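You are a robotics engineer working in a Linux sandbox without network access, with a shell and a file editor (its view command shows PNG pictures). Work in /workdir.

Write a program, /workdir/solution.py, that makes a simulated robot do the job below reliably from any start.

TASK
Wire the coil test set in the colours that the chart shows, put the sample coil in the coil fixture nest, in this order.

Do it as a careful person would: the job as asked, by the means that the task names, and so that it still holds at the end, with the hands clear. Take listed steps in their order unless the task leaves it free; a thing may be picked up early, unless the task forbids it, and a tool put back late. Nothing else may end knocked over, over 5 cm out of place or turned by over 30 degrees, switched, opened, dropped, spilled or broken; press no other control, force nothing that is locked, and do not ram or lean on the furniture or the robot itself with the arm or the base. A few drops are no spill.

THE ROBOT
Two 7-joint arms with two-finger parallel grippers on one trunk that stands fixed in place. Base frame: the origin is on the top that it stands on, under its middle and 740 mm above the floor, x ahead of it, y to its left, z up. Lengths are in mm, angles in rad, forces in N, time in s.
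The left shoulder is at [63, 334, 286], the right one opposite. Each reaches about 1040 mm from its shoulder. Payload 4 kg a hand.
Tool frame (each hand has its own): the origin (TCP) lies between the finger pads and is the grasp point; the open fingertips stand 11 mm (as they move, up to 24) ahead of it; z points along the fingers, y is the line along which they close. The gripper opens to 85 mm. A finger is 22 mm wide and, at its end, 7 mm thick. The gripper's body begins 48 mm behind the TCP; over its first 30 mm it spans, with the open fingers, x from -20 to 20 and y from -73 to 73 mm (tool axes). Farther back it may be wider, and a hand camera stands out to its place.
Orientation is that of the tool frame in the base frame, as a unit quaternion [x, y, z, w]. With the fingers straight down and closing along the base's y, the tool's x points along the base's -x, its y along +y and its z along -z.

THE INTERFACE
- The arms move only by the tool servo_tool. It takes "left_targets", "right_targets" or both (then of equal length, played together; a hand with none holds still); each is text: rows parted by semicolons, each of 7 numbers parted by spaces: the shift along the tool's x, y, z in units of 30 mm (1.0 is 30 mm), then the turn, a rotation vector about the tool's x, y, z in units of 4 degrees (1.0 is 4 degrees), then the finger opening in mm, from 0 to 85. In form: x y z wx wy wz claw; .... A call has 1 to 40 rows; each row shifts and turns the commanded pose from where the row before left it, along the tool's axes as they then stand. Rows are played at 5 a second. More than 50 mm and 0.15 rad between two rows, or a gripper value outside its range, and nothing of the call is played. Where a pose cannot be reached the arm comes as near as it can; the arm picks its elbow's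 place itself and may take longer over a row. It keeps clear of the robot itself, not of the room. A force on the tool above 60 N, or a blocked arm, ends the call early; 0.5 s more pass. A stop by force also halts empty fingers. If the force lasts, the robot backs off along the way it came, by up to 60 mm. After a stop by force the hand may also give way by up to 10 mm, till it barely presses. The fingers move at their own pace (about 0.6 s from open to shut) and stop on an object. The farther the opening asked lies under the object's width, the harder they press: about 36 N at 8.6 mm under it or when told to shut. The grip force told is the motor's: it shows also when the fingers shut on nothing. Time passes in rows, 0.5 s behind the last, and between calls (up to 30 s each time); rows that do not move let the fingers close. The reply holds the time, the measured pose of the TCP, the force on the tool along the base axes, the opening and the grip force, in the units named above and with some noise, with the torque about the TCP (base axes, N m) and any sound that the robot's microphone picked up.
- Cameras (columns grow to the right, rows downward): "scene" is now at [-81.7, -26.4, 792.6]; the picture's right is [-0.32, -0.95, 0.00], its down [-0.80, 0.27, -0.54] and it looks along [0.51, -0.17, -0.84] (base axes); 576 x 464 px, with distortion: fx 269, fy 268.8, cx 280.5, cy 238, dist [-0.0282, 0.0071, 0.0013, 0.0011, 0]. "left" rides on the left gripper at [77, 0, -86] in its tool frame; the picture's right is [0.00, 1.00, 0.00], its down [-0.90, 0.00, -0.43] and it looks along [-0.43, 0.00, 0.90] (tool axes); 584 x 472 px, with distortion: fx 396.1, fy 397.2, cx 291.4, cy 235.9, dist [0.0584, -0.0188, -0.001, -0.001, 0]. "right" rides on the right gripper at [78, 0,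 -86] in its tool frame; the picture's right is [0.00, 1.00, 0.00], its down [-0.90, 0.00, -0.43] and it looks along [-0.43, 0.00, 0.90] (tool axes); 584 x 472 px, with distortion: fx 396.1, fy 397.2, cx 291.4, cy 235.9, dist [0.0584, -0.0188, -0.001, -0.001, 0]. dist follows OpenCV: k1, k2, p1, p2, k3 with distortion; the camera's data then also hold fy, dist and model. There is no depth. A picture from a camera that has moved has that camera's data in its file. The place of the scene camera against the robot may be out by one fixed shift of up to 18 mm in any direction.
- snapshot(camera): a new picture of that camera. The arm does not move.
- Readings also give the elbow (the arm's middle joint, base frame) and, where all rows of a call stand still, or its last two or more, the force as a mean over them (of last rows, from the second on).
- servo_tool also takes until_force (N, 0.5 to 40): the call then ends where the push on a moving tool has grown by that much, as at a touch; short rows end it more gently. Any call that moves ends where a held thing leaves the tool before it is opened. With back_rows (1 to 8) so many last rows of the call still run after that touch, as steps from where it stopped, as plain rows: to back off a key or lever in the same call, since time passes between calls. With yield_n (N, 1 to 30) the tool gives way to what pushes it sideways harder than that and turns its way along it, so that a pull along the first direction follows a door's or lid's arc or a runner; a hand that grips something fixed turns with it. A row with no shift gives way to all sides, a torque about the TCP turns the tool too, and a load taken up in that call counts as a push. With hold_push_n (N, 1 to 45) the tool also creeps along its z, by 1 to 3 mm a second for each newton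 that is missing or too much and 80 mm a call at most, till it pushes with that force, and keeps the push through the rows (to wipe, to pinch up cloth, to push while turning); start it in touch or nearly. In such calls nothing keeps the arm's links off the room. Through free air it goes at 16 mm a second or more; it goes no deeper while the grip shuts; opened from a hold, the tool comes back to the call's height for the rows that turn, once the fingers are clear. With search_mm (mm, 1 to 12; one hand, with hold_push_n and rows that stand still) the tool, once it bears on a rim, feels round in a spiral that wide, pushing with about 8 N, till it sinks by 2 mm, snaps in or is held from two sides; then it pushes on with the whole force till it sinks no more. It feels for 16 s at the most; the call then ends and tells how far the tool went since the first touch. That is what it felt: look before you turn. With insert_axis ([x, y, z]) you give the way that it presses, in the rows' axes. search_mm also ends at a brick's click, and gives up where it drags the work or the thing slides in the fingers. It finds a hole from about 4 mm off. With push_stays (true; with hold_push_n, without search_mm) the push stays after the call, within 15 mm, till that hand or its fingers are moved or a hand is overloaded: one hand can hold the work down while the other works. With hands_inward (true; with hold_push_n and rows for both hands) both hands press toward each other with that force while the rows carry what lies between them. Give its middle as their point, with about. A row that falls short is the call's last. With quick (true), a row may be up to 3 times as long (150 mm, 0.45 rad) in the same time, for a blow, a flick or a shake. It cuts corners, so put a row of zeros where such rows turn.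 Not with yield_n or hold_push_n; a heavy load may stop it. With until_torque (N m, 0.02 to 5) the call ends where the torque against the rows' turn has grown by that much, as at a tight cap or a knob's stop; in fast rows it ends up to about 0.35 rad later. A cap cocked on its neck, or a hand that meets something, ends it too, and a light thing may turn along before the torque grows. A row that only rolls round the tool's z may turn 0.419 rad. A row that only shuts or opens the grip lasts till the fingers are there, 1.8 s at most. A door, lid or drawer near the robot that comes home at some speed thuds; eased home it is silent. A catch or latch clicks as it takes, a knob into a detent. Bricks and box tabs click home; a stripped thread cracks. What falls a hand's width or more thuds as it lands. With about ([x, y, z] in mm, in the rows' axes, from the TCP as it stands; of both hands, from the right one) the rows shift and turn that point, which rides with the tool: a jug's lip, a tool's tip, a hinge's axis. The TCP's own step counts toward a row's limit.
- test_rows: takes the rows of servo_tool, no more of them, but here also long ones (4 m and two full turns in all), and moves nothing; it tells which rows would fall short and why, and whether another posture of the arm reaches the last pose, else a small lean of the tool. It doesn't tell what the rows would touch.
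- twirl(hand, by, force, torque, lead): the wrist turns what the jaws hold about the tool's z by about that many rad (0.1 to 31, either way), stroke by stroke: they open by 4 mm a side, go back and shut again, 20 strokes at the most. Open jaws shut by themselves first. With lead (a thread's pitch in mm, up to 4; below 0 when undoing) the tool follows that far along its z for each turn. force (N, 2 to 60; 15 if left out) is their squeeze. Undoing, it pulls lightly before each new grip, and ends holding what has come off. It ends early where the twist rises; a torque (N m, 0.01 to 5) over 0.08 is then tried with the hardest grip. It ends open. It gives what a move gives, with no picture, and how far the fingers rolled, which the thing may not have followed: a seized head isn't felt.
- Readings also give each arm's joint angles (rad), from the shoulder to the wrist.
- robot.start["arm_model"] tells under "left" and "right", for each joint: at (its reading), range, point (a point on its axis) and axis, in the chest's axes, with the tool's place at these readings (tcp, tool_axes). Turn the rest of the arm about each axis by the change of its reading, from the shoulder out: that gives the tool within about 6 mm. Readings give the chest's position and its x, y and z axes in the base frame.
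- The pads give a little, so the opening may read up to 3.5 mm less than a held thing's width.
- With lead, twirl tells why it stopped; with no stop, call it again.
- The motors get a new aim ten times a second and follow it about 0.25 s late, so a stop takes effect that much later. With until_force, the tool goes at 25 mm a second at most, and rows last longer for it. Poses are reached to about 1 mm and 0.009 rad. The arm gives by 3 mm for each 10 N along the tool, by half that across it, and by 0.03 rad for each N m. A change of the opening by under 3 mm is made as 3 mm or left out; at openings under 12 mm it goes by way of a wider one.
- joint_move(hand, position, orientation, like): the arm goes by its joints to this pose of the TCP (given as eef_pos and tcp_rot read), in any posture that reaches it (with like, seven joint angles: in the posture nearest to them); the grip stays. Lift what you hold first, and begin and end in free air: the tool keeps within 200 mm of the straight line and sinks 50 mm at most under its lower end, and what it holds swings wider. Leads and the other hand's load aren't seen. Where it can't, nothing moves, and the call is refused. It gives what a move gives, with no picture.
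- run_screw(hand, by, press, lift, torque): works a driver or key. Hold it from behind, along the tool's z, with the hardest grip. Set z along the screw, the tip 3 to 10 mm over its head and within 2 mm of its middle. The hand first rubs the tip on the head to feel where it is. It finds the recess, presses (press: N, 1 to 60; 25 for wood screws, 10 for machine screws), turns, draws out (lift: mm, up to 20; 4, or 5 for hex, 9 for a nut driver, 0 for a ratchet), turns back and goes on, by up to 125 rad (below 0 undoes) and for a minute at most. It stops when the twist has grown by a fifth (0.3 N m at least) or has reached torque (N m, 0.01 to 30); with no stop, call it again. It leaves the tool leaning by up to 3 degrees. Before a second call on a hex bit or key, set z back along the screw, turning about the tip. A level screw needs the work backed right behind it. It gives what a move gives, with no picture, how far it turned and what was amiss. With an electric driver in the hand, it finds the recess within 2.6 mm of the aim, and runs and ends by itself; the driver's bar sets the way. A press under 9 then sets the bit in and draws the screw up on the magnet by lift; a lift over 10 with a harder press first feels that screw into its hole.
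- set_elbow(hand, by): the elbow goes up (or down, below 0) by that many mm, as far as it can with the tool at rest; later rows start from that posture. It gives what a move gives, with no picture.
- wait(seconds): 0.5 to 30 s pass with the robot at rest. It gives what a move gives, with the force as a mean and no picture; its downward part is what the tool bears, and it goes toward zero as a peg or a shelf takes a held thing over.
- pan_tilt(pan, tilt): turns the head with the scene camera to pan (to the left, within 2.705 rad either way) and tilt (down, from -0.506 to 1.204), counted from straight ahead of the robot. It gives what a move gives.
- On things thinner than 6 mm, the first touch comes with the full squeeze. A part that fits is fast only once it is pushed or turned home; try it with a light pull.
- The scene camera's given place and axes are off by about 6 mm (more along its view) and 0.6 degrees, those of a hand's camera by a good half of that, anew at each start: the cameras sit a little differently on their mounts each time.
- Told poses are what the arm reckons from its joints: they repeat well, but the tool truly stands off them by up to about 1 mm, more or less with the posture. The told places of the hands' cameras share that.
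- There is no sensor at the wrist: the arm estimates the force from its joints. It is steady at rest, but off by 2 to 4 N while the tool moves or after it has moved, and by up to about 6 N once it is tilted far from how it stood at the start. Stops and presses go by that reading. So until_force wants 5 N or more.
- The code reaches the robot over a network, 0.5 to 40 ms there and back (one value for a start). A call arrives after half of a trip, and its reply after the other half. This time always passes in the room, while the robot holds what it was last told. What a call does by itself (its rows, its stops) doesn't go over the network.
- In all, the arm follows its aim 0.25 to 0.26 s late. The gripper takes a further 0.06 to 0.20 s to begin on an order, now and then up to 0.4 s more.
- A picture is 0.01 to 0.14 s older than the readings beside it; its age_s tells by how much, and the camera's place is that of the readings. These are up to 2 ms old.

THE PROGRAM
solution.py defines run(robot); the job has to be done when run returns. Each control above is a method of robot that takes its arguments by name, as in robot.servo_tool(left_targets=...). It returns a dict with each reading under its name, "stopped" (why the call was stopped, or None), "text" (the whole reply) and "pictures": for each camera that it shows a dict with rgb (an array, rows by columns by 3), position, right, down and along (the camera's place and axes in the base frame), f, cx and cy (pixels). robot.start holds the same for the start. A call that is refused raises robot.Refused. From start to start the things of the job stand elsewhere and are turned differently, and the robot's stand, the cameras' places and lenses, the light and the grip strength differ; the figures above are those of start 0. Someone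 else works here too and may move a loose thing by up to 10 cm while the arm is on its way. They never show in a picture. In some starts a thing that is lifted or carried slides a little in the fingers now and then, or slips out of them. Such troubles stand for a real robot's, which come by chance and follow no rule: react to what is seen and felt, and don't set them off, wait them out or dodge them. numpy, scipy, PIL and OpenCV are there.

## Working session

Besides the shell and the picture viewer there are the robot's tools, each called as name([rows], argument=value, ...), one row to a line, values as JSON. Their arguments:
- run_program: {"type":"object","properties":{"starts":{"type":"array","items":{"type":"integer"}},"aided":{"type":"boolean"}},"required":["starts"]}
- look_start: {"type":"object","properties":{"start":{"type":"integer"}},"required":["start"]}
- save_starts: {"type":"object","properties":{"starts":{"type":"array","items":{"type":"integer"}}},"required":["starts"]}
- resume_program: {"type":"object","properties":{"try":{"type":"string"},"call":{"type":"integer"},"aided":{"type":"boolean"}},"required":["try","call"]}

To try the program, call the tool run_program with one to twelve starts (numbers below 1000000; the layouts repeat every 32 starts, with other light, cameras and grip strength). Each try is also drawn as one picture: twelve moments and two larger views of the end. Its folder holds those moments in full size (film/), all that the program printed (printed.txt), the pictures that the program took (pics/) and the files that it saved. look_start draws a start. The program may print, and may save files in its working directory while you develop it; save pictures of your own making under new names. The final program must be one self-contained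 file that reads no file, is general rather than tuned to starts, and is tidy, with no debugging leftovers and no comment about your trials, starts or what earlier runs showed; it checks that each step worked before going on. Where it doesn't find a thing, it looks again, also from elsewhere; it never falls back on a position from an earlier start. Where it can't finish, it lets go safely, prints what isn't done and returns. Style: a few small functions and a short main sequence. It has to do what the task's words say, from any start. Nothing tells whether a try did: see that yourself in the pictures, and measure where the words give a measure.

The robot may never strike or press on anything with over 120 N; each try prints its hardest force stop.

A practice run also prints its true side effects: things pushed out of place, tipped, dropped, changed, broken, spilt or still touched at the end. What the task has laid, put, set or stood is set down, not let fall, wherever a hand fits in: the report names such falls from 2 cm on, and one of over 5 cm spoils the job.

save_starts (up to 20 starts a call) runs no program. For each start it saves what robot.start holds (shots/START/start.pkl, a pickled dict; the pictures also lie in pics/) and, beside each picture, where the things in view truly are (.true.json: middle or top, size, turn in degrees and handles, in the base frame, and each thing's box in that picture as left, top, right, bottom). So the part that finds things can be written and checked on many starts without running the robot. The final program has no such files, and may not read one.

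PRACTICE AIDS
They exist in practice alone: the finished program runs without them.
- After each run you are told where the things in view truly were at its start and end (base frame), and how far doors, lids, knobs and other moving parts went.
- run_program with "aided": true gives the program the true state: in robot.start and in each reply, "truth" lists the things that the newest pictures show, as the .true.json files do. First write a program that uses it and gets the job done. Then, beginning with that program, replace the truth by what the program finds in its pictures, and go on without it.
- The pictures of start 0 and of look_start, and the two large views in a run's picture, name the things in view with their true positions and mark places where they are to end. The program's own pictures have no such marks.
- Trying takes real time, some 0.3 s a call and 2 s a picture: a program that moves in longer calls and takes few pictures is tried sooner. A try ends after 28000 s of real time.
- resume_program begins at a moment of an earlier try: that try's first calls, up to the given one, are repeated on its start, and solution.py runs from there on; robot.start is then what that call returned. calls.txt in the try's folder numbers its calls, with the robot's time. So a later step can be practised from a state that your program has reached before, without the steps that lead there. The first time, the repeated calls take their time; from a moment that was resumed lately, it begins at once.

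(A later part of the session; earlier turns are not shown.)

```bash
cd /workdir && cat src/a_base.py src/b_hand.py
```

```text
"""Wires the coil test set as its chart shows, then puts the sample coil in the fixture's nest.

The arm on the side of the leads does the work. Places are given in the bench frame: x runs along
the row of sockets from left to right, y points into the sockets, z is the height over the bench.
"""
from dataclasses import dataclass, replace
from functools import cache, cached_property
from itertools import combinations, permutations, product, starmap, takewhile

import cv2
import numpy as np
from scipy import ndimage
from scipy.optimize import least_squares, minimize
from scipy.spatial.transform import Rotation

UP = np.array([0.0, 0.0, 1.0])
INWARD = np.array([0.0, 1.0, 0.0])
COLOURS = ("red", "yellow", "green", "blue", "black")
HUES = {"red": 0.0, "yellow": 48.0, "green": 133.0, "blue": 220.0}
CASE_TOP = 64.0  # height of the instruments
OPEN = 85.0
SHUT = 0.0
TRAVEL_Z = 170.0  # the empty hand changes its posture at this height or above


class Unfinished(Exception):
    """The job can't be taken any further."""


# ---------------------------------------------------------------- geometry

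def vec(*values):
    return np.array(values, float)


def norm(vector):
    return np.linalg.norm(vector, axis=-1)


def turn(vector):
    """Rotation matrix of a rotation vector."""
    return cv2.Rodrigues(np.asarray(vector, float))[0]


def turn_between(first, second):
    """Rotation vector, in the first frame's axes, that leads to the second frame."""
    return Rotation.from_matrix(first.T @ second).as_rotvec()


def level(heading):
    return vec(np.cos(heading), np.sin(heading), 0.0)


def heading_of(vector):
    return np.arctan2(vector[1], vector[0])


def wrap(angle, period=2 * np.pi):
    return (angle + period / 2) % period - period / 2


def disc(diameter):
    return cv2.getStructuringElement(cv2.MORPH_ELLIPSE, (diameter, diameter))


def opened(mask, diameter):
    return cv2.morphologyEx(mask.astype(np.uint8), cv2.MORPH_OPEN, disc(diameter)) > 0


def grown(mask, diameter):
    return cv2.dilate(mask.astype(np.uint8), disc(diameter)) > 0


def largest_blob(mask):
    labels, count = ndimage.label(mask)
    return labels == 1 + np.argmax(np.bincount(labels.ravel())[1:]) if count else mask


def attitude(heading, lean=0.0, roll=0.0, flipped=False):
    """Tool axes with the fingers down, leaning forward along a heading and rolled about it (rad).

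    The camera is behind the fingers and looks ahead; flipped, it is ahead and looks back.
    """
    ahead = level(heading)
    z = np.sin(lean) * ahead - np.cos(lean) * UP
    x = (np.cos(lean) * ahead + np.sin(lean) * UP) * (1 if flipped else -1)
    return turn(roll * ahead) @ np.column_stack([x, np.cross(z, x), z])


@dataclass
class Pose:
    at: np.ndarray
    axes: np.ndarray

    def __call__(self, points):
        """Points of this frame, in the outer frame."""
        return self.at + np.asarray(points, float) @ self.axes.T

    def __matmul__(self, other):
        return Pose(self(other.at), self.axes @ other.axes)

    def __add__(self, shift):
        return Pose(self.at + shift, self.axes)

    def __sub__(self, shift):
        return self + -shift

    def inverse(self):
        return Pose(-self.at @ self.axes, self.axes.T)

    def toward(self, other, share):
        return Pose(self.at + share * (other.at - self.at),
                    self.axes @ turn(share * turn_between(self.axes, other.axes)))

    def at_height(self, z):
        return self + (z - self.at[2]) * UP


def small_move(values):
    """Pose of a shift (mm) followed by a rotation vector."""
    return Pose(np.asarray(values[:3], float), turn(values[3:6]))


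def lattice(*values):
    """All points whose coordinates are taken from the given lists."""
    return np.array(list(product(*values)), float)


def circle(radius, z, count=36):
    return np.array([radius * level(2 * np.pi * k / count) + z * UP for k in range(count)])


def cylinder(radius, low, high):
    return np.vstack([circle(radius, low), circle(radius, high)])


def climb(score, start, steps):
    """The values near `start` with the highest score."""
    best = vec(*start)
    for scale in (1.0, 0.5):
        simplex = np.vstack([best, best + scale * np.diag(steps)])
        best = minimize(lambda values: -score(values), best, method="Nelder-Mead",
                        options=dict(initial_simplex=simplex, xatol=0.02, fatol=1e-4, maxfev=250)).x
    return best


class Grid:
    """A raster on a plane: a corner, and the steps from column to column and from row to row."""

    def __init__(self, corner, across, down, columns, rows):
        self.corner, self.across, self.down = vec(*corner), vec(*across), vec(*down)
        self.shape, self.step = (int(rows), int(columns)), norm(self.across)

    @classmethod
    def flat(cls, low, high, z, step):
        return cls((low[0], low[1], z), (step, 0, 0), (0, step, 0),
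                   (high[0] - low[0]) / step, (high[1] - low[1]) / step)

    def point(self, row, column):
        return self.corner + np.multiply.outer(row, self.down) + np.multiply.outer(column, self.across)

    def points(self):
        return self.point(*np.indices(self.shape))

    def cells(self, points):
        """Row and column indices of the cells nearest to the points."""
        offset = (np.asarray(points) - self.corner) / self.step ** 2
        return tuple(np.clip(np.rint(offset @ axis).astype(int), 0, size - 1)
                     for axis, size in zip((self.down, self.across), self.shape))


class View:
    """A picture with the pose of its camera, and the pixels that are left out of account."""

    def __init__(self, picture, camera, hidden=None):
        self.picture, self.camera, self.rgb = picture, camera, picture["rgb"]
        self.hidden = np.zeros(self.rgb.shape[:2], bool) if hidden is None else hidden

    def without(self, mask):
        return View(self.picture, self.camera, self.hidden | mask)

    def project(self, points):
        local = self.camera.inverse()(points)
        flat = np.clip(local[..., :2] / np.maximum(local[..., 2:], 1.0), -1.5, 1.5)
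        x, y, pic = flat[..., 0], flat[..., 1], self.picture
        k1, k2, p1, p2, k3 = pic.get("dist", np.zeros(5))
        r2 = x * x + y * y
        gain = 1 + r2 * (k1 + r2 * (k2 + r2 * k3))
        column = x * gain + 2 * p1 * x * y + p2 * (r2 + 2 * x * x)
        row = y * gain + 2 * p2 * x * y + p1 * (r2 + 2 * y * y)
        return np.stack([pic["cx"] + pic["f"] * column, pic["cy"] + pic.get("fy", pic["f"]) * row], -1)

    def sample(self, image, points):
        """Values of a picture-sized image at a list or raster of points in space; 0 outside the picture."""
        pixels = np.float32(self.project(points))
        values = cv2.remap(np.asarray(image, np.float32), pixels.reshape(-1, *pixels.shape[-2:]), None,
                           cv2.INTER_LINEAR)
        return values.reshape(pixels.shape[:-1] + image.shape[2:])

    def sees(self, points):
        return self.sample(self.free, points) > 0.99

    def rays(self):
        """The direction in which each pixel looks."""
        pic = self.picture
        lens = np.array([[pic["f"], 0, pic["cx"]], [0, pic.get("fy", pic["f"]), pic["cy"]], [0, 0, 1]])
        pixels = np.float32(np.indices(self.hidden.shape)[::-1].reshape(2, -1).T)
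        flat = cv2.undistortPoints(pixels[:, None], lens, vec(*pic.get("dist", np.zeros(5))))
        return np.insert(flat.reshape(*self.hidden.shape, 2), 2, 1.0, axis=-1) @ self.camera.axes.T

    def box(self, low, high):
        """Mask of the pixels that show an upright box."""
        spans = (np.array([low, high]) - self.camera.at)[:, None, None] / (self.rays() + 1e-9)
        return np.maximum(spans.min(0).max(-1), 0) < spans.max(0).min(-1)

    def outline(self, points):
        """Mask of the pixels covered by the convex hull of some points in space."""
        mask = np.zeros(self.rgb.shape[:2], np.uint8)
        cv2.fillConvexPoly(mask, cv2.convexHull(np.rint(self.project(points)).astype(np.int32)), 1)
        return mask > 0

    @cached_property
    def free(self):
        return np.float32(~self.hidden)

    @cached_property
    def hsv(self):
        """Hue, saturation and value, with the grey parts made neutral and of value 1."""
        rgb = cv2.GaussianBlur(np.float32(self.rgb), (0, 0), 0.7)
        grey = (np.ptp(rgb, axis=-1) < 0.27 * rgb.max(-1)) & (rgb.max(-1) > 45) & ~self.hidden
        rgb /= np.median(rgb[grey], axis=0) if grey.any() else 100.0
        return cv2.split(cv2.cvtColor(rgb, cv2.COLOR_RGB2HSV))

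    @cached_property
    def shade(self):
        """The brightness against that of the surroundings."""
        levels = np.uint8(np.clip(100 * np.where(self.hidden, 1.0, self.hsv[2]), 5, 255))
        window = int(24 * self.picture["f"] / max(self.camera.at[2], 100)) | 1  # 96 mm of the bench
        around = cv2.blur(np.float32(cv2.medianBlur(levels[::4, ::4].copy(), window)), (3, 3))
        return 100 * self.hsv[2] / cv2.resize(around, levels.shape[::-1])

    @cached_property
    def inks(self):
        """For each colour, how strongly each pixel shows it, from 0 to 1."""
        hue, saturation, value = self.hsv
        vivid = np.clip(np.minimum(saturation / 0.5 - 0.35, saturation * value / 0.35), 0, 1)
        inks = {colour: vivid * np.clip(3.5 - np.abs(wrap(hue - own, 360)) / 7, 0, 1) for colour, own in HUES.items()}
        inks["black"] = np.clip((0.85 - self.shade) / 0.5, 0, 1) * np.clip(1 - 2 * cv2.dilate(vivid, disc(3)), 0, 1)
        return {colour: ink * self.free for colour, ink in inks.items()}

    @cached_property
    def slopes(self):
        """The direction in which the picture grows brighter at each pixel; short where it is plain."""
        slopes = np.dstack(np.gradient(np.log(cv2.GaussianBlur(np.float32(self.rgb.max(-1)), (0, 0), 1.5) + 10)))
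        return slopes / (norm(slopes)[..., None] + 0.03)

    @cached_property
    def uncovered(self):
        """For each colour, how far each pixel is neither hidden nor taken by a thing of another colour."""
        others = {colour: sum(self.inks[other] for other in HUES if other != colour) for colour in COLOURS}
        return {colour: self.free * np.clip(1 - 2 * cv2.dilate(ink, disc(3)), 0, 1) for colour, ink in others.items()}


def camera_of(picture):
    return Pose(vec(*picture["position"]), np.column_stack([picture[k] for k in ("right", "down", "along")]))


# ---------------------------------------------------------------- the arm

UPPER_ARM, FOREARM, WRIST_TO_TCP = 421.0, 314.5, 309.5
JOINT_LIMITS = vec(2.9, 2.1, 2.6, 2.47, 2.5, 1.95, 2.9)  # a little inside the true ones
SWIVELS = np.radians(np.arange(-60, 61, 10))
HAND_CORNERS = np.vstack([lattice((0,), (-25, 25), (20,)), lattice((0,), (-65, 0, 65), (-60,)), (95, 0, -90)])
FINGER_HALF_WIDTH = 11.0
FINGER_THICKNESS = 7.5
# Sections through a finger and its links: distance from the tip, half width, thickness.
FINGER_SECTIONS = ((0, 11, 7.5), (18, 11, 8.5), (30, 12, 17), (42, 14, 28), (52, 19, 33))


def tip_reach(opening):
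    """How far the fingertips stand ahead of the TCP at an opening."""
    return np.sqrt(57.5 ** 2 - (opening / 2 - 5.7) ** 2) - 33.2


def finger_sections(opening, side):
    """Corners of each section through one finger, in tool axes."""
    return [lattice((-half, half), (side * opening / 2, side * (opening / 2 + thick)),
                        (tip_reach(opening) - back,)) for back, half, thick in FINGER_SECTIONS]


@cache
def hand_points(opening):
    """Points on the outside of the fingers, the gripper's body and the camera, in tool axes."""
    parts = []
    for side in (-1, 1):
        sections = finger_sections(opening, side) + [lattice((-19, 19), (side * 20, side * 67), (-66,))]
        parts += [a + share * (b - a) for a, b in zip(sections, sections[1:]) for share in (0, 0.33, 0.67)]
    parts.append(lattice((-20, 0, 20), (-67, -33, 0, 33, 67), (-66, -85)))
    parts.append(lattice((-40, 0, 40), (-44, 0, 44), (-85, -140)))
    parts.append(lattice((60, 96), (-22, 0, 22), (-78, -115)))
    return np.vstack(parts)


def wrist_in_front(tool):
    """Whether the wrist keeps clear of the chart behind the instruments."""
    return tool((0, 0, -WRIST_TO_TCP))[1] < 130


def euler_zyz(matrices):
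    """Angles of z-y-z turns, the middle one positive, for a stack of rotation matrices."""
    return (np.arctan2(matrices[:, 1, 2], matrices[:, 0, 2]), np.arccos(np.clip(matrices[:, 2, 2], -1, 1)),
            np.arctan2(matrices[:, 2, 1], -matrices[:, 2, 0]))


def postures(shoulder, mirror, pose):
    """Joint angles that reach a pose (base frame) for each swivel of the elbow, and the strain of each."""
    line = pose((0, 0, -WRIST_TO_TCP)) - shoulder
    span = norm(line)
    if not 230 < span < UPPER_ARM + FOREARM - 5:
        return np.zeros((len(SWIVELS), 7)), np.full(len(SWIVELS), np.inf)
    line = line / span
    side = np.cross(UP, line) / norm(np.cross(UP, line))
    hinge = np.outer(np.cos(SWIVELS), side) + np.outer(np.sin(SWIVELS), np.cross(line, side))
    rise = np.arccos((UPPER_ARM ** 2 + span ** 2 - FOREARM ** 2) / (2 * UPPER_ARM * span))
    upper = np.cos(rise) * line + np.sin(rise) * np.cross(line, hinge)
    fore = (span * line - UPPER_ARM * upper) / FOREARM
    q1, q2, q3 = euler_zyz(np.stack([np.cross(hinge, upper), hinge, upper], -1))
    back = np.abs(q3) > 2.0
    q1, q2, q3 = wrap(q1 + np.pi * back), np.where(back, -q2, q2), wrap(q3 + np.pi * back)
    q4 = np.arccos(np.sum(upper * fore, -1))
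    q5, q6, q7 = euler_zyz(np.stack([np.cross(hinge, fore), hinge, fore], 1) @ (pose.axes * (-1, -1, 1)))
    joints = np.column_stack([mirror * q1, q2, -mirror * q3, q4, -mirror * q5, q6, -mirror * q7])
    margins = np.column_stack([JOINT_LIMITS - np.abs(joints), q6 - 0.25, upper[:, 2] + 0.15])
    sag = np.clip((0.35 - upper[:, 2]) / 0.3, 0, None)  # the elbow should stay high over the bench
    strain = SWIVELS ** 2 + sag ** 2 + np.sum(np.clip(1 - margins / 0.3, 0, None) ** 2, -1)
    return joints, np.where(margins.min(-1) < 0, np.inf, strain)


class Hand:
    """One arm with its gripper and camera. Poses are given in `frame`."""

    def __init__(self, robot, side, frame):
        self.robot, self.side, self.frame = robot, side, frame
        self.mount = small_move(np.zeros(6))  # the camera's true seat against the told one
        self.reading, self.claw = robot.start, OPEN
        self.tints = []  # the median colour of each picture taken
        self.aim = self.pose
        self.told_seat = (frame @ self.pose).inverse() @ camera_of(robot.start["pictures"][side])
        joint = vec(*robot.start["arm_model"][side]["point"][0]) + robot.start["chest position"]
        self.foot, self.shoulder = joint * (1, 1, 0), vec(joint[0], joint[1], robot.start["chest position"][2])

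    def read(self, name):
        return self.reading[f"{self.side}_{name}"]

    @property
    def pose(self):
        told = Pose(vec(*self.read("eef_pos")), Rotation.from_quat(self.read("tcp_rot")).as_matrix())
        return self.frame.inverse() @ told

    @property
    def width(self):
        return self.read("gripper_width")

    @property
    def force(self):
        return vec(*self.reading.get(f"{self.side}_mean force", self.read("force"))) @ self.frame.axes

    def heard(self, sound):
        return sound in self.reading.get("heard", "")

    def shift_frame(self, change):
        self.frame, self.aim = self.frame @ change, change.inverse() @ self.aim

    def plan(self, *poses):
        """The strain of passing through some poses, and the best joint angles for the first."""
        total, first, last = 0.0, None, None
        for pose in poses:
            joints, strain = postures(self.shoulder, 1 if self.side == "right" else -1, self.frame @ pose)
            corners = (self.frame @ pose)(HAND_CORNERS) - self.foot
            if np.any(norm(corners[:, :2]) < np.where(corners[:, 2] > 180, 90, 60)):  # the arm's own column
                strain += np.inf
            if last is not None:
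                strain = np.where(np.abs(joints - last)[:, [0, 4, 6]].max(-1) < 2.2, strain, np.inf)
            last = joints[np.argmin(strain)]
            total, first = max(total, strain.min()), last if first is None else first
            if total == np.inf:
                break
        return total, first

    def rows(self, poses, step):
        """Rows that lead from the present aim through the poses, `step` mm at a time at most."""
        rows, last = [], self.aim
        for pose in poses:
            spin = turn_between(last.axes, pose.axes)
            count = int(np.ceil(max(norm(pose.at - last.at) / step, norm(spin) / min(0.14, step / 200), 0.5)))
            for k in range(count):
                shift = (pose.at - last.at) @ last.toward(pose, k / count).axes
                rows.append([*shift / count / 30, *spin / count / np.radians(4), self.claw])
            last = pose
        return rows

    def targets(self, rows):
        return {f"{self.side}_targets": "; ".join(" ".join(f"{v:.4f}" for v in row) for row in rows)}

    def play(self, rows, **options):
        """Play rows; False if the call was stopped or fell short."""
        for first in range(0, len(rows), 40):
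            self.reading = self.robot.servo_tool(**self.targets(rows[first:first + 40]), **options)
            if self.reading["stopped"] or "out of reach" in self.reading["text"]:
                self.aim = self.pose
                return False
        return True

    def arrived(self, pose):
        return norm(self.pose.at - pose.at) < 4 and norm(turn_between(self.pose.axes, pose.axes)) < 0.04

    def move(self, *poses, step=40.0, **options):
        """Go through the poses on straight lines; True if nothing cut the move short."""
        if not self.play(self.rows(poses, step) + [[0] * 6 + [self.claw]] * 2, **options):
            return self.arrived(poses[-1]) and not options
        self.aim = poses[-1]
        return True

    def grip(self, opening):
        self.claw = opening
        self.play([[0] * 6 + [opening]])
        return self.width

    def swing(self, pose, joints):
        """Go to a pose in free air by the joints, into the posture nearest to the given one."""
        goal = self.frame @ pose
        try:
            self.reading = self.robot.joint_move(
                hand=self.side, position=goal.at.tolist(), like=joints.tolist(),
                orientation=Rotation.from_matrix(goal.axes).as_quat().tolist())
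        except self.robot.Refused:
            return False
        self.aim = pose if self.arrived(pose) else self.pose
        return self.arrived(pose)

    def travel(self, pose, joints=None):
        """Take the empty hand over everything on the bench to a pose, in a good posture."""
        joints = self.plan(pose)[1] if joints is None else joints
        if np.abs(joints - self.read("joint angles")).max() < 0.9 and min(self.aim.at[2], pose.at[2]) > 80:
            if self.move(pose):
                return True
        if self.aim.at[2] < TRAVEL_Z - 5:
            self.move(self.aim.at_height(TRAVEL_Z))
        inward = (self.frame.inverse()(self.foot) - pose.at) * (1, 1, 0)
        high = min((pose.at_height(max(pose.at[2], TRAVEL_Z)) + share * inward for share in (0, 0.04, 0.08)),
                   key=lambda place: self.plan(place)[0] == np.inf)
        if self.swing(high, joints) or self.rest() and (self.swing(high, joints) or self.move(high)):
            return self.arrived(pose) or self.move(pose)
        return False

    def rest(self):
        """Go to a place in free air from which the arm can set out in any direction."""
        pose = self.frame.inverse() @ Pose(self.foot * (1, 0.85, 0) + (350, 0, 300),
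                                           attitude(-np.sign(self.foot[1]) * np.pi / 2))
        return self.swing(pose, self.plan(pose)[1]) or self.move(pose)

    def look(self):
        """A picture, balanced so that the bench, which fills most pictures, is a plain grey."""
        picture = self.robot.snapshot(camera=self.side)["pictures"][self.side]
        camera = self.frame.inverse() @ camera_of(picture) @ self.mount
        fingers = self.finger_mask(View(picture, camera))
        self.tints.append(np.median(picture["rgb"][~fingers], axis=0))
        return View(dict(picture, rgb=np.float32(100 * (picture["rgb"] / np.median(self.tints, axis=0)))), camera, fingers)

    def finger_mask(self, view):
        hidden = np.zeros(view.rgb.shape[:2], bool)
        for side in (-1, 1):
            sections = finger_sections(self.width, side) + [lattice((-19, 19), (side * 20, side * 75), (-45,))]
            hidden |= view.outline(self.pose(np.vstack(sections[:3])))
            hidden |= view.outline(self.pose(np.vstack(sections[1:])))
        return grown(hidden, 9)

    def camera_seat(self):
        """The camera's pose in tool axes."""
        return self.told_seat @ self.mount

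    def facing(self, point, axes, distance, dip=0.0):
        """The tool pose that shows a point at a distance, `dip` rad under the picture's middle."""
        return Pose(point - axes @ self.camera_seat()(distance * vec(0, np.sin(dip), np.cos(dip))), axes)

    def viewpoints(self, eye, point, headings):
        """Poses that show a point from a place, or from near that place, each with its cost and joint angles."""
        seat, sight = self.camera_seat(), (point - eye) / norm(point - eye)
        for heading, lean in product(np.radians(headings), np.radians(range(-70, 41, 11))):
            axes = attitude(heading, lean)
            ahead = axes @ seat.axes @ vec(0, -0.12, 0.99)
            off = np.arccos(np.clip(ahead @ sight, -1, 1))
            line = sight if off < 0.3 else ahead + 0.3 / off * (sight - ahead)
            pose = Pose(point - norm(point - eye) * line / norm(line) - axes @ seat.at, axes)
            strain, joints = self.plan(pose)
            if strain < np.inf and pose(hand_points(self.claw))[:, 2].min() > 80 and wrist_in_front(pose):
                effort = 0.4 * np.abs(joints - self.read("joint angles")).max()
                yield strain + effort + off + 6 * max(off - 0.3, 0), pose, joints

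    def look_from(self, eye, point, headings=range(0, 360, 30)):
        """A picture of a point from a place, or else from farther off; None if the arm gets to neither."""
        for stretch in (1.0, 1.25, 1.5):
            choices = self.viewpoints(point + stretch * (eye - point), point, headings)
            for _, pose, joints in sorted(choices, key=lambda choice: choice[0])[:3]:
                if self.travel(pose, joints):
                    return self.look()
        return None
```

```bash
cd /workdir && cat src/f_plan.py src/g_wire.py
```

```text
# ---------------------------------------------------------------- choosing grasps

HOVER = 60 * UP  # from here the fingers come down on a thing
CARRY_Z = 88.0  # the hand carries a plug at this height
STAND_OFF = PIN_LENGTH + 9  # from this far out a plug feels for its socket
HANG_Z = 590.0  # a lead that is held at this height hangs clear of all on the bench
DROOP = 45.0  # how far a hanging lead stands out behind its plug
LAID_LENGTH = 410.0  # how far along the bench a lead reaches from a socket
PEEL_Y = -190.0  # leads are lifted this far from the instruments
CABLE_OPENING = 18.0
THREADING_COST = 2.5  # for taking hold of a lead inside another's loop
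PLUG_SIDE = lattice(range(-13, 14, 2), (0,), (-3, -1.5, 0, 1.5, 3))


@dataclass
class Grasp:
    cost: float
    tool: Pose = None
    opening: float = None
    held: Pose = None  # the plug in tool axes, once the fingers are shut


@cache
def sweep_points(opening, width):
    """Points on the hand, close together where the fingertips sweep as they shut on a width."""
    reach, across = tip_reach(width), np.arange(width / 2 + 2.5, opening / 2 + FINGER_THICKNESS + 1.6, 1.5)
    tips = lattice(np.arange(-12, 13, 3), np.r_[across, -across], (reach,))
    edges = lattice((-12, 12), np.r_[across, -across], (reach - 4, reach - 8, reach - 13))
    return np.vstack([tips, edges, hand_points(opening)])


def as_held(tool, plug):
    """A plug's pose in tool axes once the fingers have shut on it."""
    local = tool.inverse() @ plug.pose
    axis = local.axes[:, 0] * (1, 0, 1) / norm(local.axes[:, 0] * (1, 0, 1))
    across = vec(0, np.sign(local.axes[1, 1]), 0)
    return Pose(local.at * (1, 0, 1), np.column_stack([axis, across, np.cross(axis, across)]))


def tool_at(plug, held, roll=0.0):
    """The tool pose that puts the held plug so, rolled about its pin."""
    return plug.pose @ Pose(np.zeros(3), turn((roll, 0, 0))) @ held.inverse()


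def between(poses, count=3):
    """The poses after the first, with some more on the way from each to the next."""
    return [start.toward(end, k / count) for start, end in zip(poses, poses[1:]) for k in range(1, count + 1)]


def carry_path(start, goal):
    """Tool poses that lead from the bench up, across and down to a goal."""
    first, last = (pose.at_height(CARRY_Z) for pose in (start, goal - 40 * INWARD))
    return [first, *between([first, last], 4), goal - 12 * INWARD, goal]


def landing_spot(relief, start):
    """A free spot for the end of a lead that is laid out from a place, past the middle of the bench."""
    free, side = relief.clearance(), np.sign(WORK_MIDDLE[0] - start[0])

    def crowding(spot):
        line = spot + side * lattice(range(-70, 31, 5), (0,), (0,))
        return abs(spot[1] - WORK_MIDDLE[1]) / 8 - free[BENCH.cells(line)].mean()
    return min((vec(start[0] + side * LAID_LENGTH, y, 0) for y in range(-90, -201, -10)), key=crowding)


def lift_places(start, far_end, threaded):
    """Where to lift a lead to, the best first: over its far part, or straight up where that is through a loop."""
    return [vec(start[0] + share * (far_end[0] - start[0]), PEEL_Y, 0)
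            for share in ((0.0, 0.1, 0.2, 0.3) if threaded else (0.7, 0.5, 0.3))]


def hanging_poses(hand, held, places, low):
    """The best tool poses, with their costs, in which the held lead hangs over a place and that lead to a low pose."""
    ways, turns = [], np.radians(lattice((0, 45, -45, 90, -90, 135, -135), (0, 20, 40, 60)))
    for (rank, place), (turned, pitch) in product(enumerate(places), turns):
        heading = heading_of((low @ held).axes[:, 0]) + turned
        pose = tool_at(Plug("", place + HANG_Z * UP + DROOP * np.cos(pitch) * level(heading), heading, pitch), held)
        ways.append((0.7 * rank + abs(pitch - 0.5) + 0.3 * abs(turned) + hand.plan(low, *between([low, pose]))[0], pose))
    return sorted(ways, key=lambda way: way[0])[:14]


def hang_path(hand, held, first, places, spot, last):
    """Tool poses that lift the held lead till it hangs free over a spot, from where it can be laid out to a last pose."""
    best, nearer = (np.inf, None), np.sign(last.at[0] - spot[0]) * lattice((0, 50, 100, 150), (0,), (0,))
    for (rise, lifted), (fall, moved) in product(hanging_poses(hand, held, places, first),
                                                 hanging_poses(hand, held, spot + nearer, last)):
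        if rise + fall < best[0]:
            path = [first, *between([first, lifted, moved])]
            cost = rise + fall + hand.plan(*path, *between([moved, last]))[0]
            best = (cost, path) if cost < best[0] else best
    return best[1]


def plan_insertion(hand, relief, seat, held, start):
    """The cost and the tool pose of the best way to seat a plug that is held at `start`."""
    best = np.inf, None
    for roll in np.radians([0, 12, -12, 24, -24, 30, -30, 36, -36]):
        tool = tool_at(seat, held, roll)
        if 1.5 * abs(roll) < best[0] and relief.room(tool(hand_points(24.0))) > 1:
            cost = 1.5 * abs(roll) + hand.plan(start, *carry_path(start, tool - STAND_OFF * INWARD), tool)[0]
            best = (cost, tool) if cost < best[0] else best
    return best


def fit_fingers(relief, plug, axes, skew):
    """The best place for the fingers on a plug with the tool's axes given."""
    best, reach = Grasp(np.inf), tip_reach(2 * PLUG_HALF_WIDTH)
    least = 2 * PLUG_HALF_WIDTH / np.cos(skew) + 2 * FINGER_HALF_WIDTH * np.tan(abs(skew))
    for (spare, narrow), along in product(((13, 0.0), (7, 0.3), (4, 1.0)), (-4, -8, 0, -12, 4, 8)):
        opening = float(round(least + spare))
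        pad = Pose(plug.pose((along, 0, 0)), axes) @ Pose(vec(0, 0, 5 - reach), np.eye(3))
        rise = max(1.2 - relief.room(pad(sweep_points(opening, 2 * PLUG_HALF_WIDTH))), -1.0)
        tool = pad + rise * UP
        sides = [tool.inverse()(plug.pose(PLUG_SIDE + (0, side * PLUG_HALF_WIDTH, 0))) for side in (-1, 1)]
        cover = min(np.mean((np.abs(side[:, 0]) < FINGER_HALF_WIDTH) & (side[:, 2] < reach)) for side in sides)
        cost = narrow + 0.03 * abs(along + 4) + 12 * max(0.55 - cover, 0) ** 2 / 0.55
        if cover > 0.2 and cost < best.cost:
            best = Grasp(cost, tool, opening, as_held(tool, plug))
    return best


def attitudes():
    """Ways to hold the hand to a plug, the plainest first: cost, lean, roll, skew and flip."""
    angles = product(range(0, 51, 10), (0, 12, -12, 18, -18, 33, -33), (0, 18, -18, 35, -35))
    return sorted((0.012 * abs(lean - 10) + 0.06 * abs(roll) + 0.05 * abs(skew), *np.radians([lean, roll, skew]), flipped)
                  for lean, roll, skew in angles for flipped in (False, True))


def plan_grasp(hand, relief, plug, seat=None):
    """The best grasp on a plug; with a seat given, one that also leads there."""
    best = Grasp(np.inf)
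    for prior, lean, roll, skew, flipped in attitudes():
        axes = attitude(plug.heading + skew, lean, roll, flipped)
        if prior >= best.cost or hand.plan(Pose(plug.at - 18 * axes[:, 2], axes))[0] + prior >= best.cost:
            continue
        grasp = fit_fingers(relief, plug, axes, skew)
        if grasp.cost + prior < best.cost:
            onward = (plan_insertion(hand, relief, seat, grasp.held, grasp.tool)[0] if seat
                      else hand.plan(grasp.tool + HOVER, grasp.tool)[0])
            grasp.cost += prior + onward
            best = grasp if grasp.cost < best.cost else best
    return best


def cable_grasps(hand, relief, track):
    """The best way to pinch a cable at each point of its track: cost, index, tool pose, and the cable in tool axes."""
    for k in range(10, min(len(track) - 3, 60), 2):
        heading, ways = heading_of(track[k - 2] - track[k + 2]), []
        for lean, roll, flipped in product((0, 20, -20, 40, -40), (0, 20, -20), (False, True)):
            axes = attitude(heading, np.radians(lean), np.radians(roll), flipped)
            tips = np.vstack([finger_sections(2 * CABLE_RADIUS, side)[0] for side in (-1, 1)]) @ axes.T
            lowest = tips[tips[:, 2] < tips[:, 2].min() + 4].mean(0)
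            tool = Pose(track[k] - (lowest[0], lowest[1], tips[:, 2].min() - 0.3), axes)
            if track[k, 1] > BENCH_EDGE and relief.room(tool(sweep_points(CABLE_OPENING, 8.0))) > -1.5:
                ways.append((k / 15 + abs(lean) / 40 + abs(roll) / 15 + hand.plan(tool + HOVER, tool)[0], tool))
        cost, tool = min(ways, key=lambda way: way[0], default=(np.inf, None))
        if cost < np.inf:
            yield cost, k, tool, tool.inverse() @ Plug("", track[k] + CABLE_RADIUS * UP, heading).pose


def plan_hoist(hand, test_set, sight, colour, skip):
    """Tool poses that pinch a lead by its cable, lift it free and lay it along the middle of the bench, or None.

    So many of the best places to pinch it are passed over as `skip` says.
    """
    relief, wired = Relief(test_set, sight, without=colour), sight.with_ends_in(2)
    ways = [(cost + THREADING_COST * test_set.under_loops(wired, track[k]), k, tool, held, track)
            for track in cable_tracks(sight, colour) for cost, k, tool, held in cable_grasps(hand, relief, track)]
    for _, k, tool, held, track in sorted(ways, key=lambda way: way[0])[min(skip, len(ways) // 2):][:15]:
        side = 1 if (tool @ held).axes[0, 0] > 0 else -1
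        end = WORK_MIDDLE[0] + side * max(300 - 5 * k, 50)
        spot = landing_spot(relief, vec(end, 0, 0))
        last = tool_at(Plug("", vec(end, spot[1], 12), heading_of((side, 0))), held)
        places = lift_places(track[k], track[-1], test_set.under_loops(wired, track[k]))
        path = hang_path(hand, held, tool.at_height(CARRY_Z), places, spot, last.at_height(CARRY_Z))
        if path and hand.plan(last)[0] < np.inf and relief.room(last(hand_points(CABLE_OPENING))) > 0:
            return tool, path, [last.at_height(CARRY_Z), last]
    return None


def plan_rake(hand, relief, track):
    """Tool poses for the start and the end of a stroke of the shut fingers that draws a cable off the instruments."""
    best, points = (np.inf, None), hand_points(SHUT)
    for k, behind, roll, length, flipped in product(range(8, len(track) - 8, 2), (10, 7, 5), (15, 25), (100, 50), (0, 1)):
        axes = attitude(0.0, 0.0, np.radians(roll), flipped)
        edge = vec(0, -np.sign(axes[1, 1]) * FINGER_THICKNESS, tip_reach(SHUT))
        start = Pose(track[k] + (0, behind, 0.3) - axes @ edge, axes)
        end, cost = start - length * INWARD, k / 20 + 10 / behind + 50 / length
        if cost < best[0] and track[k, 1] > -110 and relief.room(start(points)) > 0:
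            if min(relief.room(pose(points)) for pose in between([start, end], 20)) > -2 * CABLE_RADIUS:
                best = min(best, (cost + hand.plan(start + HOVER, start, end)[0], (start, end)), key=lambda rake: rake[0])
    return best[1]


# ---------------------------------------------------------------- handling plugs

PLUG_WIDTHS, CABLE_WIDTHS = (11.0, 14.8), (1.0, 9.0)  # what the shut fingers read on them
SEATING_PUSH, BINDING_PUSH, HARDEST_PUSH = 14.0, 27.0, 40.0


def come_down(hand, tool, opening):
    """Lower the fingers to a pose, feeling for what is under them; True if they got near it."""
    hover = tool + HOVER
    if not hand.travel(hover, hand.plan(hover, tool)[1]):
        return False
    hand.grip(opening)
    if hand.move(tool + 26 * UP):
        hand.aim = hand.pose
        if not hand.move(tool, until_force=8):
            hand.move(hand.aim + 1.5 * UP)
    return norm(hand.pose.at - tool.at) < 5


def pinch(hand, tool, opening, widths):
    """Come down on a thing and shut the fingers; True if they hold something of the right width."""
    if come_down(hand, tool, opening) and widths[0] < hand.grip(SHUT) < widths[1]:
        return True
    say("no grip", hand.pose.at - tool.at, hand)
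    let_go(hand, opening)
    return False


def let_go(hand, opening):
    """Open the fingers, draw them back along themselves and lift the hand."""
    hand.grip(opening)
    clear = hand.aim - 20 * hand.aim.axes[:, 2]
    hand.move(clear, clear + 58 * UP, step=15)


def same_plug(plug, plugs):
    """The same plug as found in other pictures, or None."""
    return next((other for other in plugs if other.colour == plug.colour and norm(other.at - plug.at) < 20), None)


def draw_clear(hand, relief, plug):
    """Draw the held plug back from under what lies over its front, so that this doesn't ride along on the pin."""
    if relief.heights[BENCH.cells(plug.pose(PLUG_FRONT))].any():
        steps = (hand.aim + 2 * UP - back * level(plug.heading) for back in (10, 20, 30, 40))
        way = list(takewhile(lambda pose: relief.room(pose(hand_points(13.0))) > -2 * CABLE_RADIUS, steps))
        say("draw clear", len(way))
        if way:
            hand.move(*way, until_force=8)


def take_plug(hand, test_set, sight, plug, seat, limit):
    """Look at a plug from close by and take it, if a grasp costs under `limit`; its pose in tool axes, or None."""
    tag("close")
    views = look_closely(hand, plug.at, level(plug.heading + np.pi / 2))
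    near = make_out(views, test_set, sight.plugged)
    if same_plug(plug, near.loose) is None:
        say("not seen", plug)
        return None
    others = [same_plug(other, near.loose) or other for other in sight.loose if other is not plug]
    plug = fit_plug(views, same_plug(plug, near.loose))
    relief = Relief(test_set, Sight([plug] + others, sight.plugged, sight.coil if near.coil is None else near.coil,
                                    near.cables), plug)
    grasp = plan_grasp(hand, relief, plug, seat)
    say("grasp", plug, grasp, hand)
    if grasp.cost > limit or not pinch(hand, grasp.tool, grasp.opening, PLUG_WIDTHS):
        return None
    draw_clear(hand, relief, plug)
    return grasp.held


def unplug(hand, relief, plug, seat):
    """Pull a plug out of its socket, with a grasp that leads to a seat; its pose in tool axes, or None."""
    grasp = plan_grasp(hand, relief, plug, seat)
    say("unplug", plug, grasp, hand)
    if grasp.cost == np.inf or not pinch(hand, grasp.tool, grasp.opening, PLUG_WIDTHS):
        return None
    hand.move(hand.aim - 45 * INWARD, step=4)
    say("unplugged", hand)
    return grasp.held


def hang_free(hand, path):
    """Lift the held lead along a path; where it catches on something, go back. True if it hangs free."""
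    if hand.move(*path, until_force=10):
        return True
    passed = np.argmin([norm(pose.at - hand.aim.at) for pose in path])
    say("caught", hand.aim.at, hand)
    hand.move(*path[:max(passed, 1)][::-1], step=20)
    return False


def rocking(hand, aim, socket):
    """Poses that rock the held plug about its socket, the way that it can turn between the fingers."""
    lever = hand.pose.at - socket
    turns = [turn(angle * aim.axes[:, 1]) for angle in (0.11, -0.11)]
    return [Pose(aim.at + rock @ lever - lever, rock @ aim.axes) for rock in turns]


def press_home(hand, axes, socket, rest):
    """Push a plug whose pin is in its socket, step by step, straight and free of side loads; True if it snapped in.

    `axes` are the tool's with the plug straight, `rest` is the force that the hand read in free air.
    """
    snapped = hand.heard("snap")
    for _ in range(18):
        load, tips = hand.force - rest, hand.pose(finger_sections(hand.width, 1)[0])
        if -load[1] > (SEATING_PUSH if snapped else HARDEST_PUSH) or tips[:, 1].max() > 0:
            break
        straight = hand.aim.axes @ turn(0.7 * turn_between(hand.pose.axes, axes))
        aim = Pose(hand.aim.at + 3.5 * INWARD + load * (0.3, 0, 0.3), straight)
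        moved = hand.move(*(rocking(hand, aim, socket) if -load[1] > BINDING_PUSH else []), aim, step=8)
        snapped = snapped or hand.heard("snap")
        if not moved:
            break
    say("press", snapped, _, hand.pose.at, load, hand)
    hand.move(Pose(hand.pose.at, axes))
    return snapped


def insert(hand, goal):
    """From in front of the socket, feel for it with the held plug; True once the pin is in."""
    before = hand.pose
    for search in (6, 11):
        hand.play([[0] * 6 + [SHUT]] * 10, hold_push_n=12, search_mm=search,
                  insert_axis=(INWARD @ hand.aim.axes).tolist())
        hand.aim = hand.pose
        say("search", hand.pose.at - goal.at, hand.reading.get(f"the {hand.side} tool went since the first touch"), hand)
        if hand.heard("snap") or "sank" in (hand.reading["stopped"] or "") or hand.pose.at[1] > goal.at[1] - 8:
            return True
        hand.move(hand.aim - 18 * INWARD, before, step=10)
    return False


def lay_down(hand, relief, held):
    """Lay the held plug on a free spot near by and let go of it."""
    plug, free = hand.aim @ held, relief.clearance()
    spots = [Plug("", plug.at * (1, 1, 0) + shift, heading_of(plug.axes[:, 0]))
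             for shift in lattice(range(-150, 151, 15), range(-150, 61, 15), (PLUG_HALF_WIDTH + 1,))]
    spots.sort(key=lambda spot: norm(spot.at - plug.at) / 12 - free[BENCH.cells(spot.pose(PLUG_LINE))].min())
    for tool in (tool_at(spot, held) for spot in spots[:60]):
        if relief.room(tool(hand_points(24.0))) > -4 and hand.plan(hand.aim, tool)[0] < np.inf:
            hand.move(tool.at_height(max(hand.aim.at[2], 50)), until_force=12)
            break
    hand.move(hand.aim - ((hand.aim @ held).at[2] - PLUG_HALF_WIDTH - 1) * UP, until_force=7)
    say("laid down", (hand.aim @ held).at, hand)
    let_go(hand, 24.0)


def plug_in(hand, test_set, relief, held, socket, places):
    """Take the held plug to its socket; True if it went home.

    With places to lift it to, the whole lead is first taken up and laid out on top of the others.
    """
    _, goal = plan_insertion(hand, relief, test_set.seat(socket), held, hand.aim)
    way = goal and carry_path(hand.aim, goal - STAND_OFF * INWARD)
    if way and places:
        spot = landing_spot(relief, test_set.sockets[socket])
        path = hang_path(hand, held, way[0], places, spot, way[-3])
        say("hang", spot, path and path[3].at)
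        if path:
            way = way[-3:] if hang_free(hand, path) else None
    if way:
        carried, rest = hand.move(*way, until_force=12), hand.force
        say("carried", carried, hand)
        if carried and hand.width > PLUG_WIDTHS[0] and insert(hand, goal):
            snapped = press_home(hand, goal.axes, test_set.sockets[socket], rest)
            if snapped or hand.pose.at[1] > goal.at[1] - 9:
                let_go(hand, 24.0)
                return snapped
            hand.move(hand.aim - 25 * INWARD, step=10)
    if hand.width > PLUG_WIDTHS[0]:
        lay_down(hand, relief, held)
    else:
        let_go(hand, 24.0)
    return False


def press_again(hand, test_set, sight, socket):
    """Push home a plug that sits in its socket, from behind its shoulders if that can be done.

    Returns whether a plug was seen or felt there.
    """
    tag("again")
    views = look_closely(hand, test_set.seat(socket, 15).at, vec(1, 0, 0))
    gap = measure_gap([view.without(view.box(*test_set.cases)) for view in views], test_set, socket)
    relief = Relief(test_set, sight.unplugged(sight.plugged[socket]))
    say("again", socket, float(gap))
    for back in (23, 4):
        grasp = plan_grasp(hand, relief, test_set.seat(socket, back + (4 if gap == np.inf else gap)))
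        if grasp.cost < np.inf and pinch(hand, grasp.tool, grasp.opening, (CABLE_WIDTHS[0], 20.0)):
            press_home(hand, grasp.tool.axes, test_set.sockets[socket], hand.force * INWARD)
            let_go(hand, 24.0)
            return True
    return gap < np.inf


def hoist(hand, tool, path, descent):
    """Pinch a cable, lift its lead free and lay it down again."""
    say("hoist", tool.at, path[3].at, descent[-1].at)
    if pinch(hand, tool, CABLE_OPENING, CABLE_WIDTHS):
        if not (hang_free(hand, path) and hand.move(*descent, until_force=9)):
            hand.move(hand.aim.at_height(descent[-1].at[2]), until_force=9)
        let_go(hand, CABLE_OPENING)


def rake(hand, start, end):
    """Make a stroke over the bench with the shut fingers."""
    say("rake", start.at, end.at)
    if come_down(hand, start, SHUT):
        hand.move(end, until_force=12)
    let_go(hand, SHUT)


def lay_out_anew(hand, test_set, sight, colour, restarts):
    """Move a loose lead whose plugs can't be taken by its cable; off the instruments first, where it lies against them."""
    plan = plan_hoist(hand, test_set, sight, colour, 2 * restarts)
    if plan:
        return hoist(hand, *plan)
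    strokes = (plan_rake(hand, Relief(test_set, sight, without=colour), track) for track in cable_tracks(sight, colour))
    stroke = next(filter(None, strokes), None)
    if stroke:
        rake(hand, *stroke)


# ---------------------------------------------------------------- wiring

RESTART_COST = 3.5  # a grasp that costs more than this is worse than laying the lead out anew
MOST_RESTARTS = 6


@dataclass(eq=False)
class Job:
    """A plug to be taken to a socket. A restart lays a lead out anew: from its seated plug, or else by its cable."""
    cost: float
    colour: str
    plug: Plug
    socket: int
    restart: bool = False


def restarts_of(colour, setbacks):
    return sum(job.restart and job.colour == colour for job in setbacks)


def lead_jobs(hand, test_set, sight, colour, setbacks):
    """The ways to get on with one lead, given the jobs that were restarts or failed."""
    restarts, pair = restarts_of(colour, setbacks), test_set.pair(colour)
    seated = next((sight.plugged[socket] for socket in pair if socket in sight.plugged), None)
    jobs = [Job(RESTART_COST + 1.5 * restarts, colour, seated, pair[restarts % 2], restart=True)]
    socket = next(socket for socket in pair if socket not in sight.plugged)
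    failed = list(takewhile(lambda job: not job.restart, [job for job in setbacks[::-1] if job.colour == colour]))
    for plug in sight.loose:
        if plug.colour == colour:
            cost = plan_grasp(hand, Relief(test_set, sight, plug), plug, test_set.seat(socket)).cost
            cost = min(cost, 2.0 if seated else 3.0)  # what seems shut in from afar is still worth a close look
            cost += sum(1.8 for job in failed if norm(job.plug.at - plug.at) < 150)
            jobs.append(Job(cost, colour, plug, socket))
    return jobs


def urgency(sight, colour):
    """How much it matters to take a lead early: it lies where seated plugs will shut it in, or near the bench's edge."""
    lanes = [plug.at[1] for plug in sight.loose if plug.colour == colour] or [0.0]
    return np.clip(max(lanes) / 120 + 0.9, 0, 0.8) + (min(lanes) < BENCH_EDGE + 22)


def next_job(hand, test_set, sight, setbacks):
    """Finish a lead that is begun; else begin one so that the loops will shut in as few plugs as can be."""
    wired, begun = sight.with_ends_in(2), sight.with_ends_in(1)
    jobs = {colour: lead_jobs(hand, test_set, sight, colour, setbacks) for colour in begun or sight.with_ends_in(0)}

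    def cost(job, earlier):
        if job.restart or begun:
            return job.cost
        return job.cost * 0.75 ** len(earlier) + THREADING_COST * test_set.under_loops([*wired, *earlier], job.plug.at)

    def trouble(order):
        return sum(min(cost(job, order[:k]) for job in jobs[colour]) + k * urgency(sight, colour)
                   for k, colour in enumerate(order))
    say("costs", {c[:3]: [round(float(job.cost), 1) for job in jobs[c][1:]] for c in jobs}, [c[:3] for c in min(permutations(jobs), key=trouble)])
    return min(jobs[min(permutations(jobs), key=trouble)[0]], key=lambda job: cost(job, ()))


def do_job(hand, test_set, sight, job, restarts):
    """Returns whether a plug was taken to the job's socket, and whether it went home."""
    if job.plug is None:
        lay_out_anew(hand, test_set, sight, job.colour, restarts)
        return False, False
    ends = [plug.at for plug in sight.loose if plug.colour == job.colour and plug is not job.plug]
    far_end = ends[0] if ends else trace_cable(sight, job.plug)[-1]
    sight, seat = sight.unplugged(job.plug), test_set.seat(job.socket)
    relief = Relief(test_set, sight, without=job.colour)
    if job.restart:
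        held, places = unplug(hand, relief, job.plug, seat), lift_places(job.plug.at, far_end, False)
    else:
        held = take_plug(hand, test_set, sight, job.plug, seat, RESTART_COST + 1.5 * restarts + 1)
        threaded = test_set.under_loops(sight.with_ends_in(2), job.plug.at)
        places = lift_places(job.plug.at, far_end, threaded) if job.colour in sight.with_ends_in(0) else None
        say("threaded", threaded)
    return held is not None, held is not None and plug_in(hand, test_set, relief, held, job.socket, places)


def wire(hand, test_set):
    """Put all plugs into their sockets, and see that they are home; returns the last sight of the bench."""
    setbacks, presses = [], np.zeros(SOCKET_COUNT, int)
    used, home = set(), set()  # the sockets that may hold a plug, and those where it was pushed home
    used, home = set(globals().get("USED", ())), set(globals().get("USED", ()))  # dev
    for _ in range(60):
        tag("survey")
        sight = survey(hand, test_set, used)
        say("survey", sight, hand)
        used = set(sight.plugged)
        home &= used
        if len(home) == SOCKET_COUNT:
            tag("row")
            home -= {socket for socket in standing_out(hand, test_set) if presses[socket] < 3}
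            if len(home) == SOCKET_COUNT:
                return sight
        if home != used:
            presses[list(used - home)] += 1
            used = home = home | {socket for socket in used - home if press_again(hand, test_set, sight, socket)}
            continue
        job = next_job(hand, test_set, sight, setbacks)
        restarts = restarts_of(job.colour, setbacks)
        say("job", job.socket, job.plug, float(job.cost), "RESTART " + job.colour if job.restart else "")
        if restarts > MOST_RESTARTS:
            break
        taken, seated = do_job(hand, test_set, sight, job, restarts)
        setbacks += [job] if job.restart or not seated else []
        if taken:
            used, presses[job.socket] = used | {job.socket}, 0
            home = home | {job.socket} if seated else home - {job.socket}
    raise Unfinished(f"{SOCKET_COUNT - len(home)} plugs aren't in their sockets")
```

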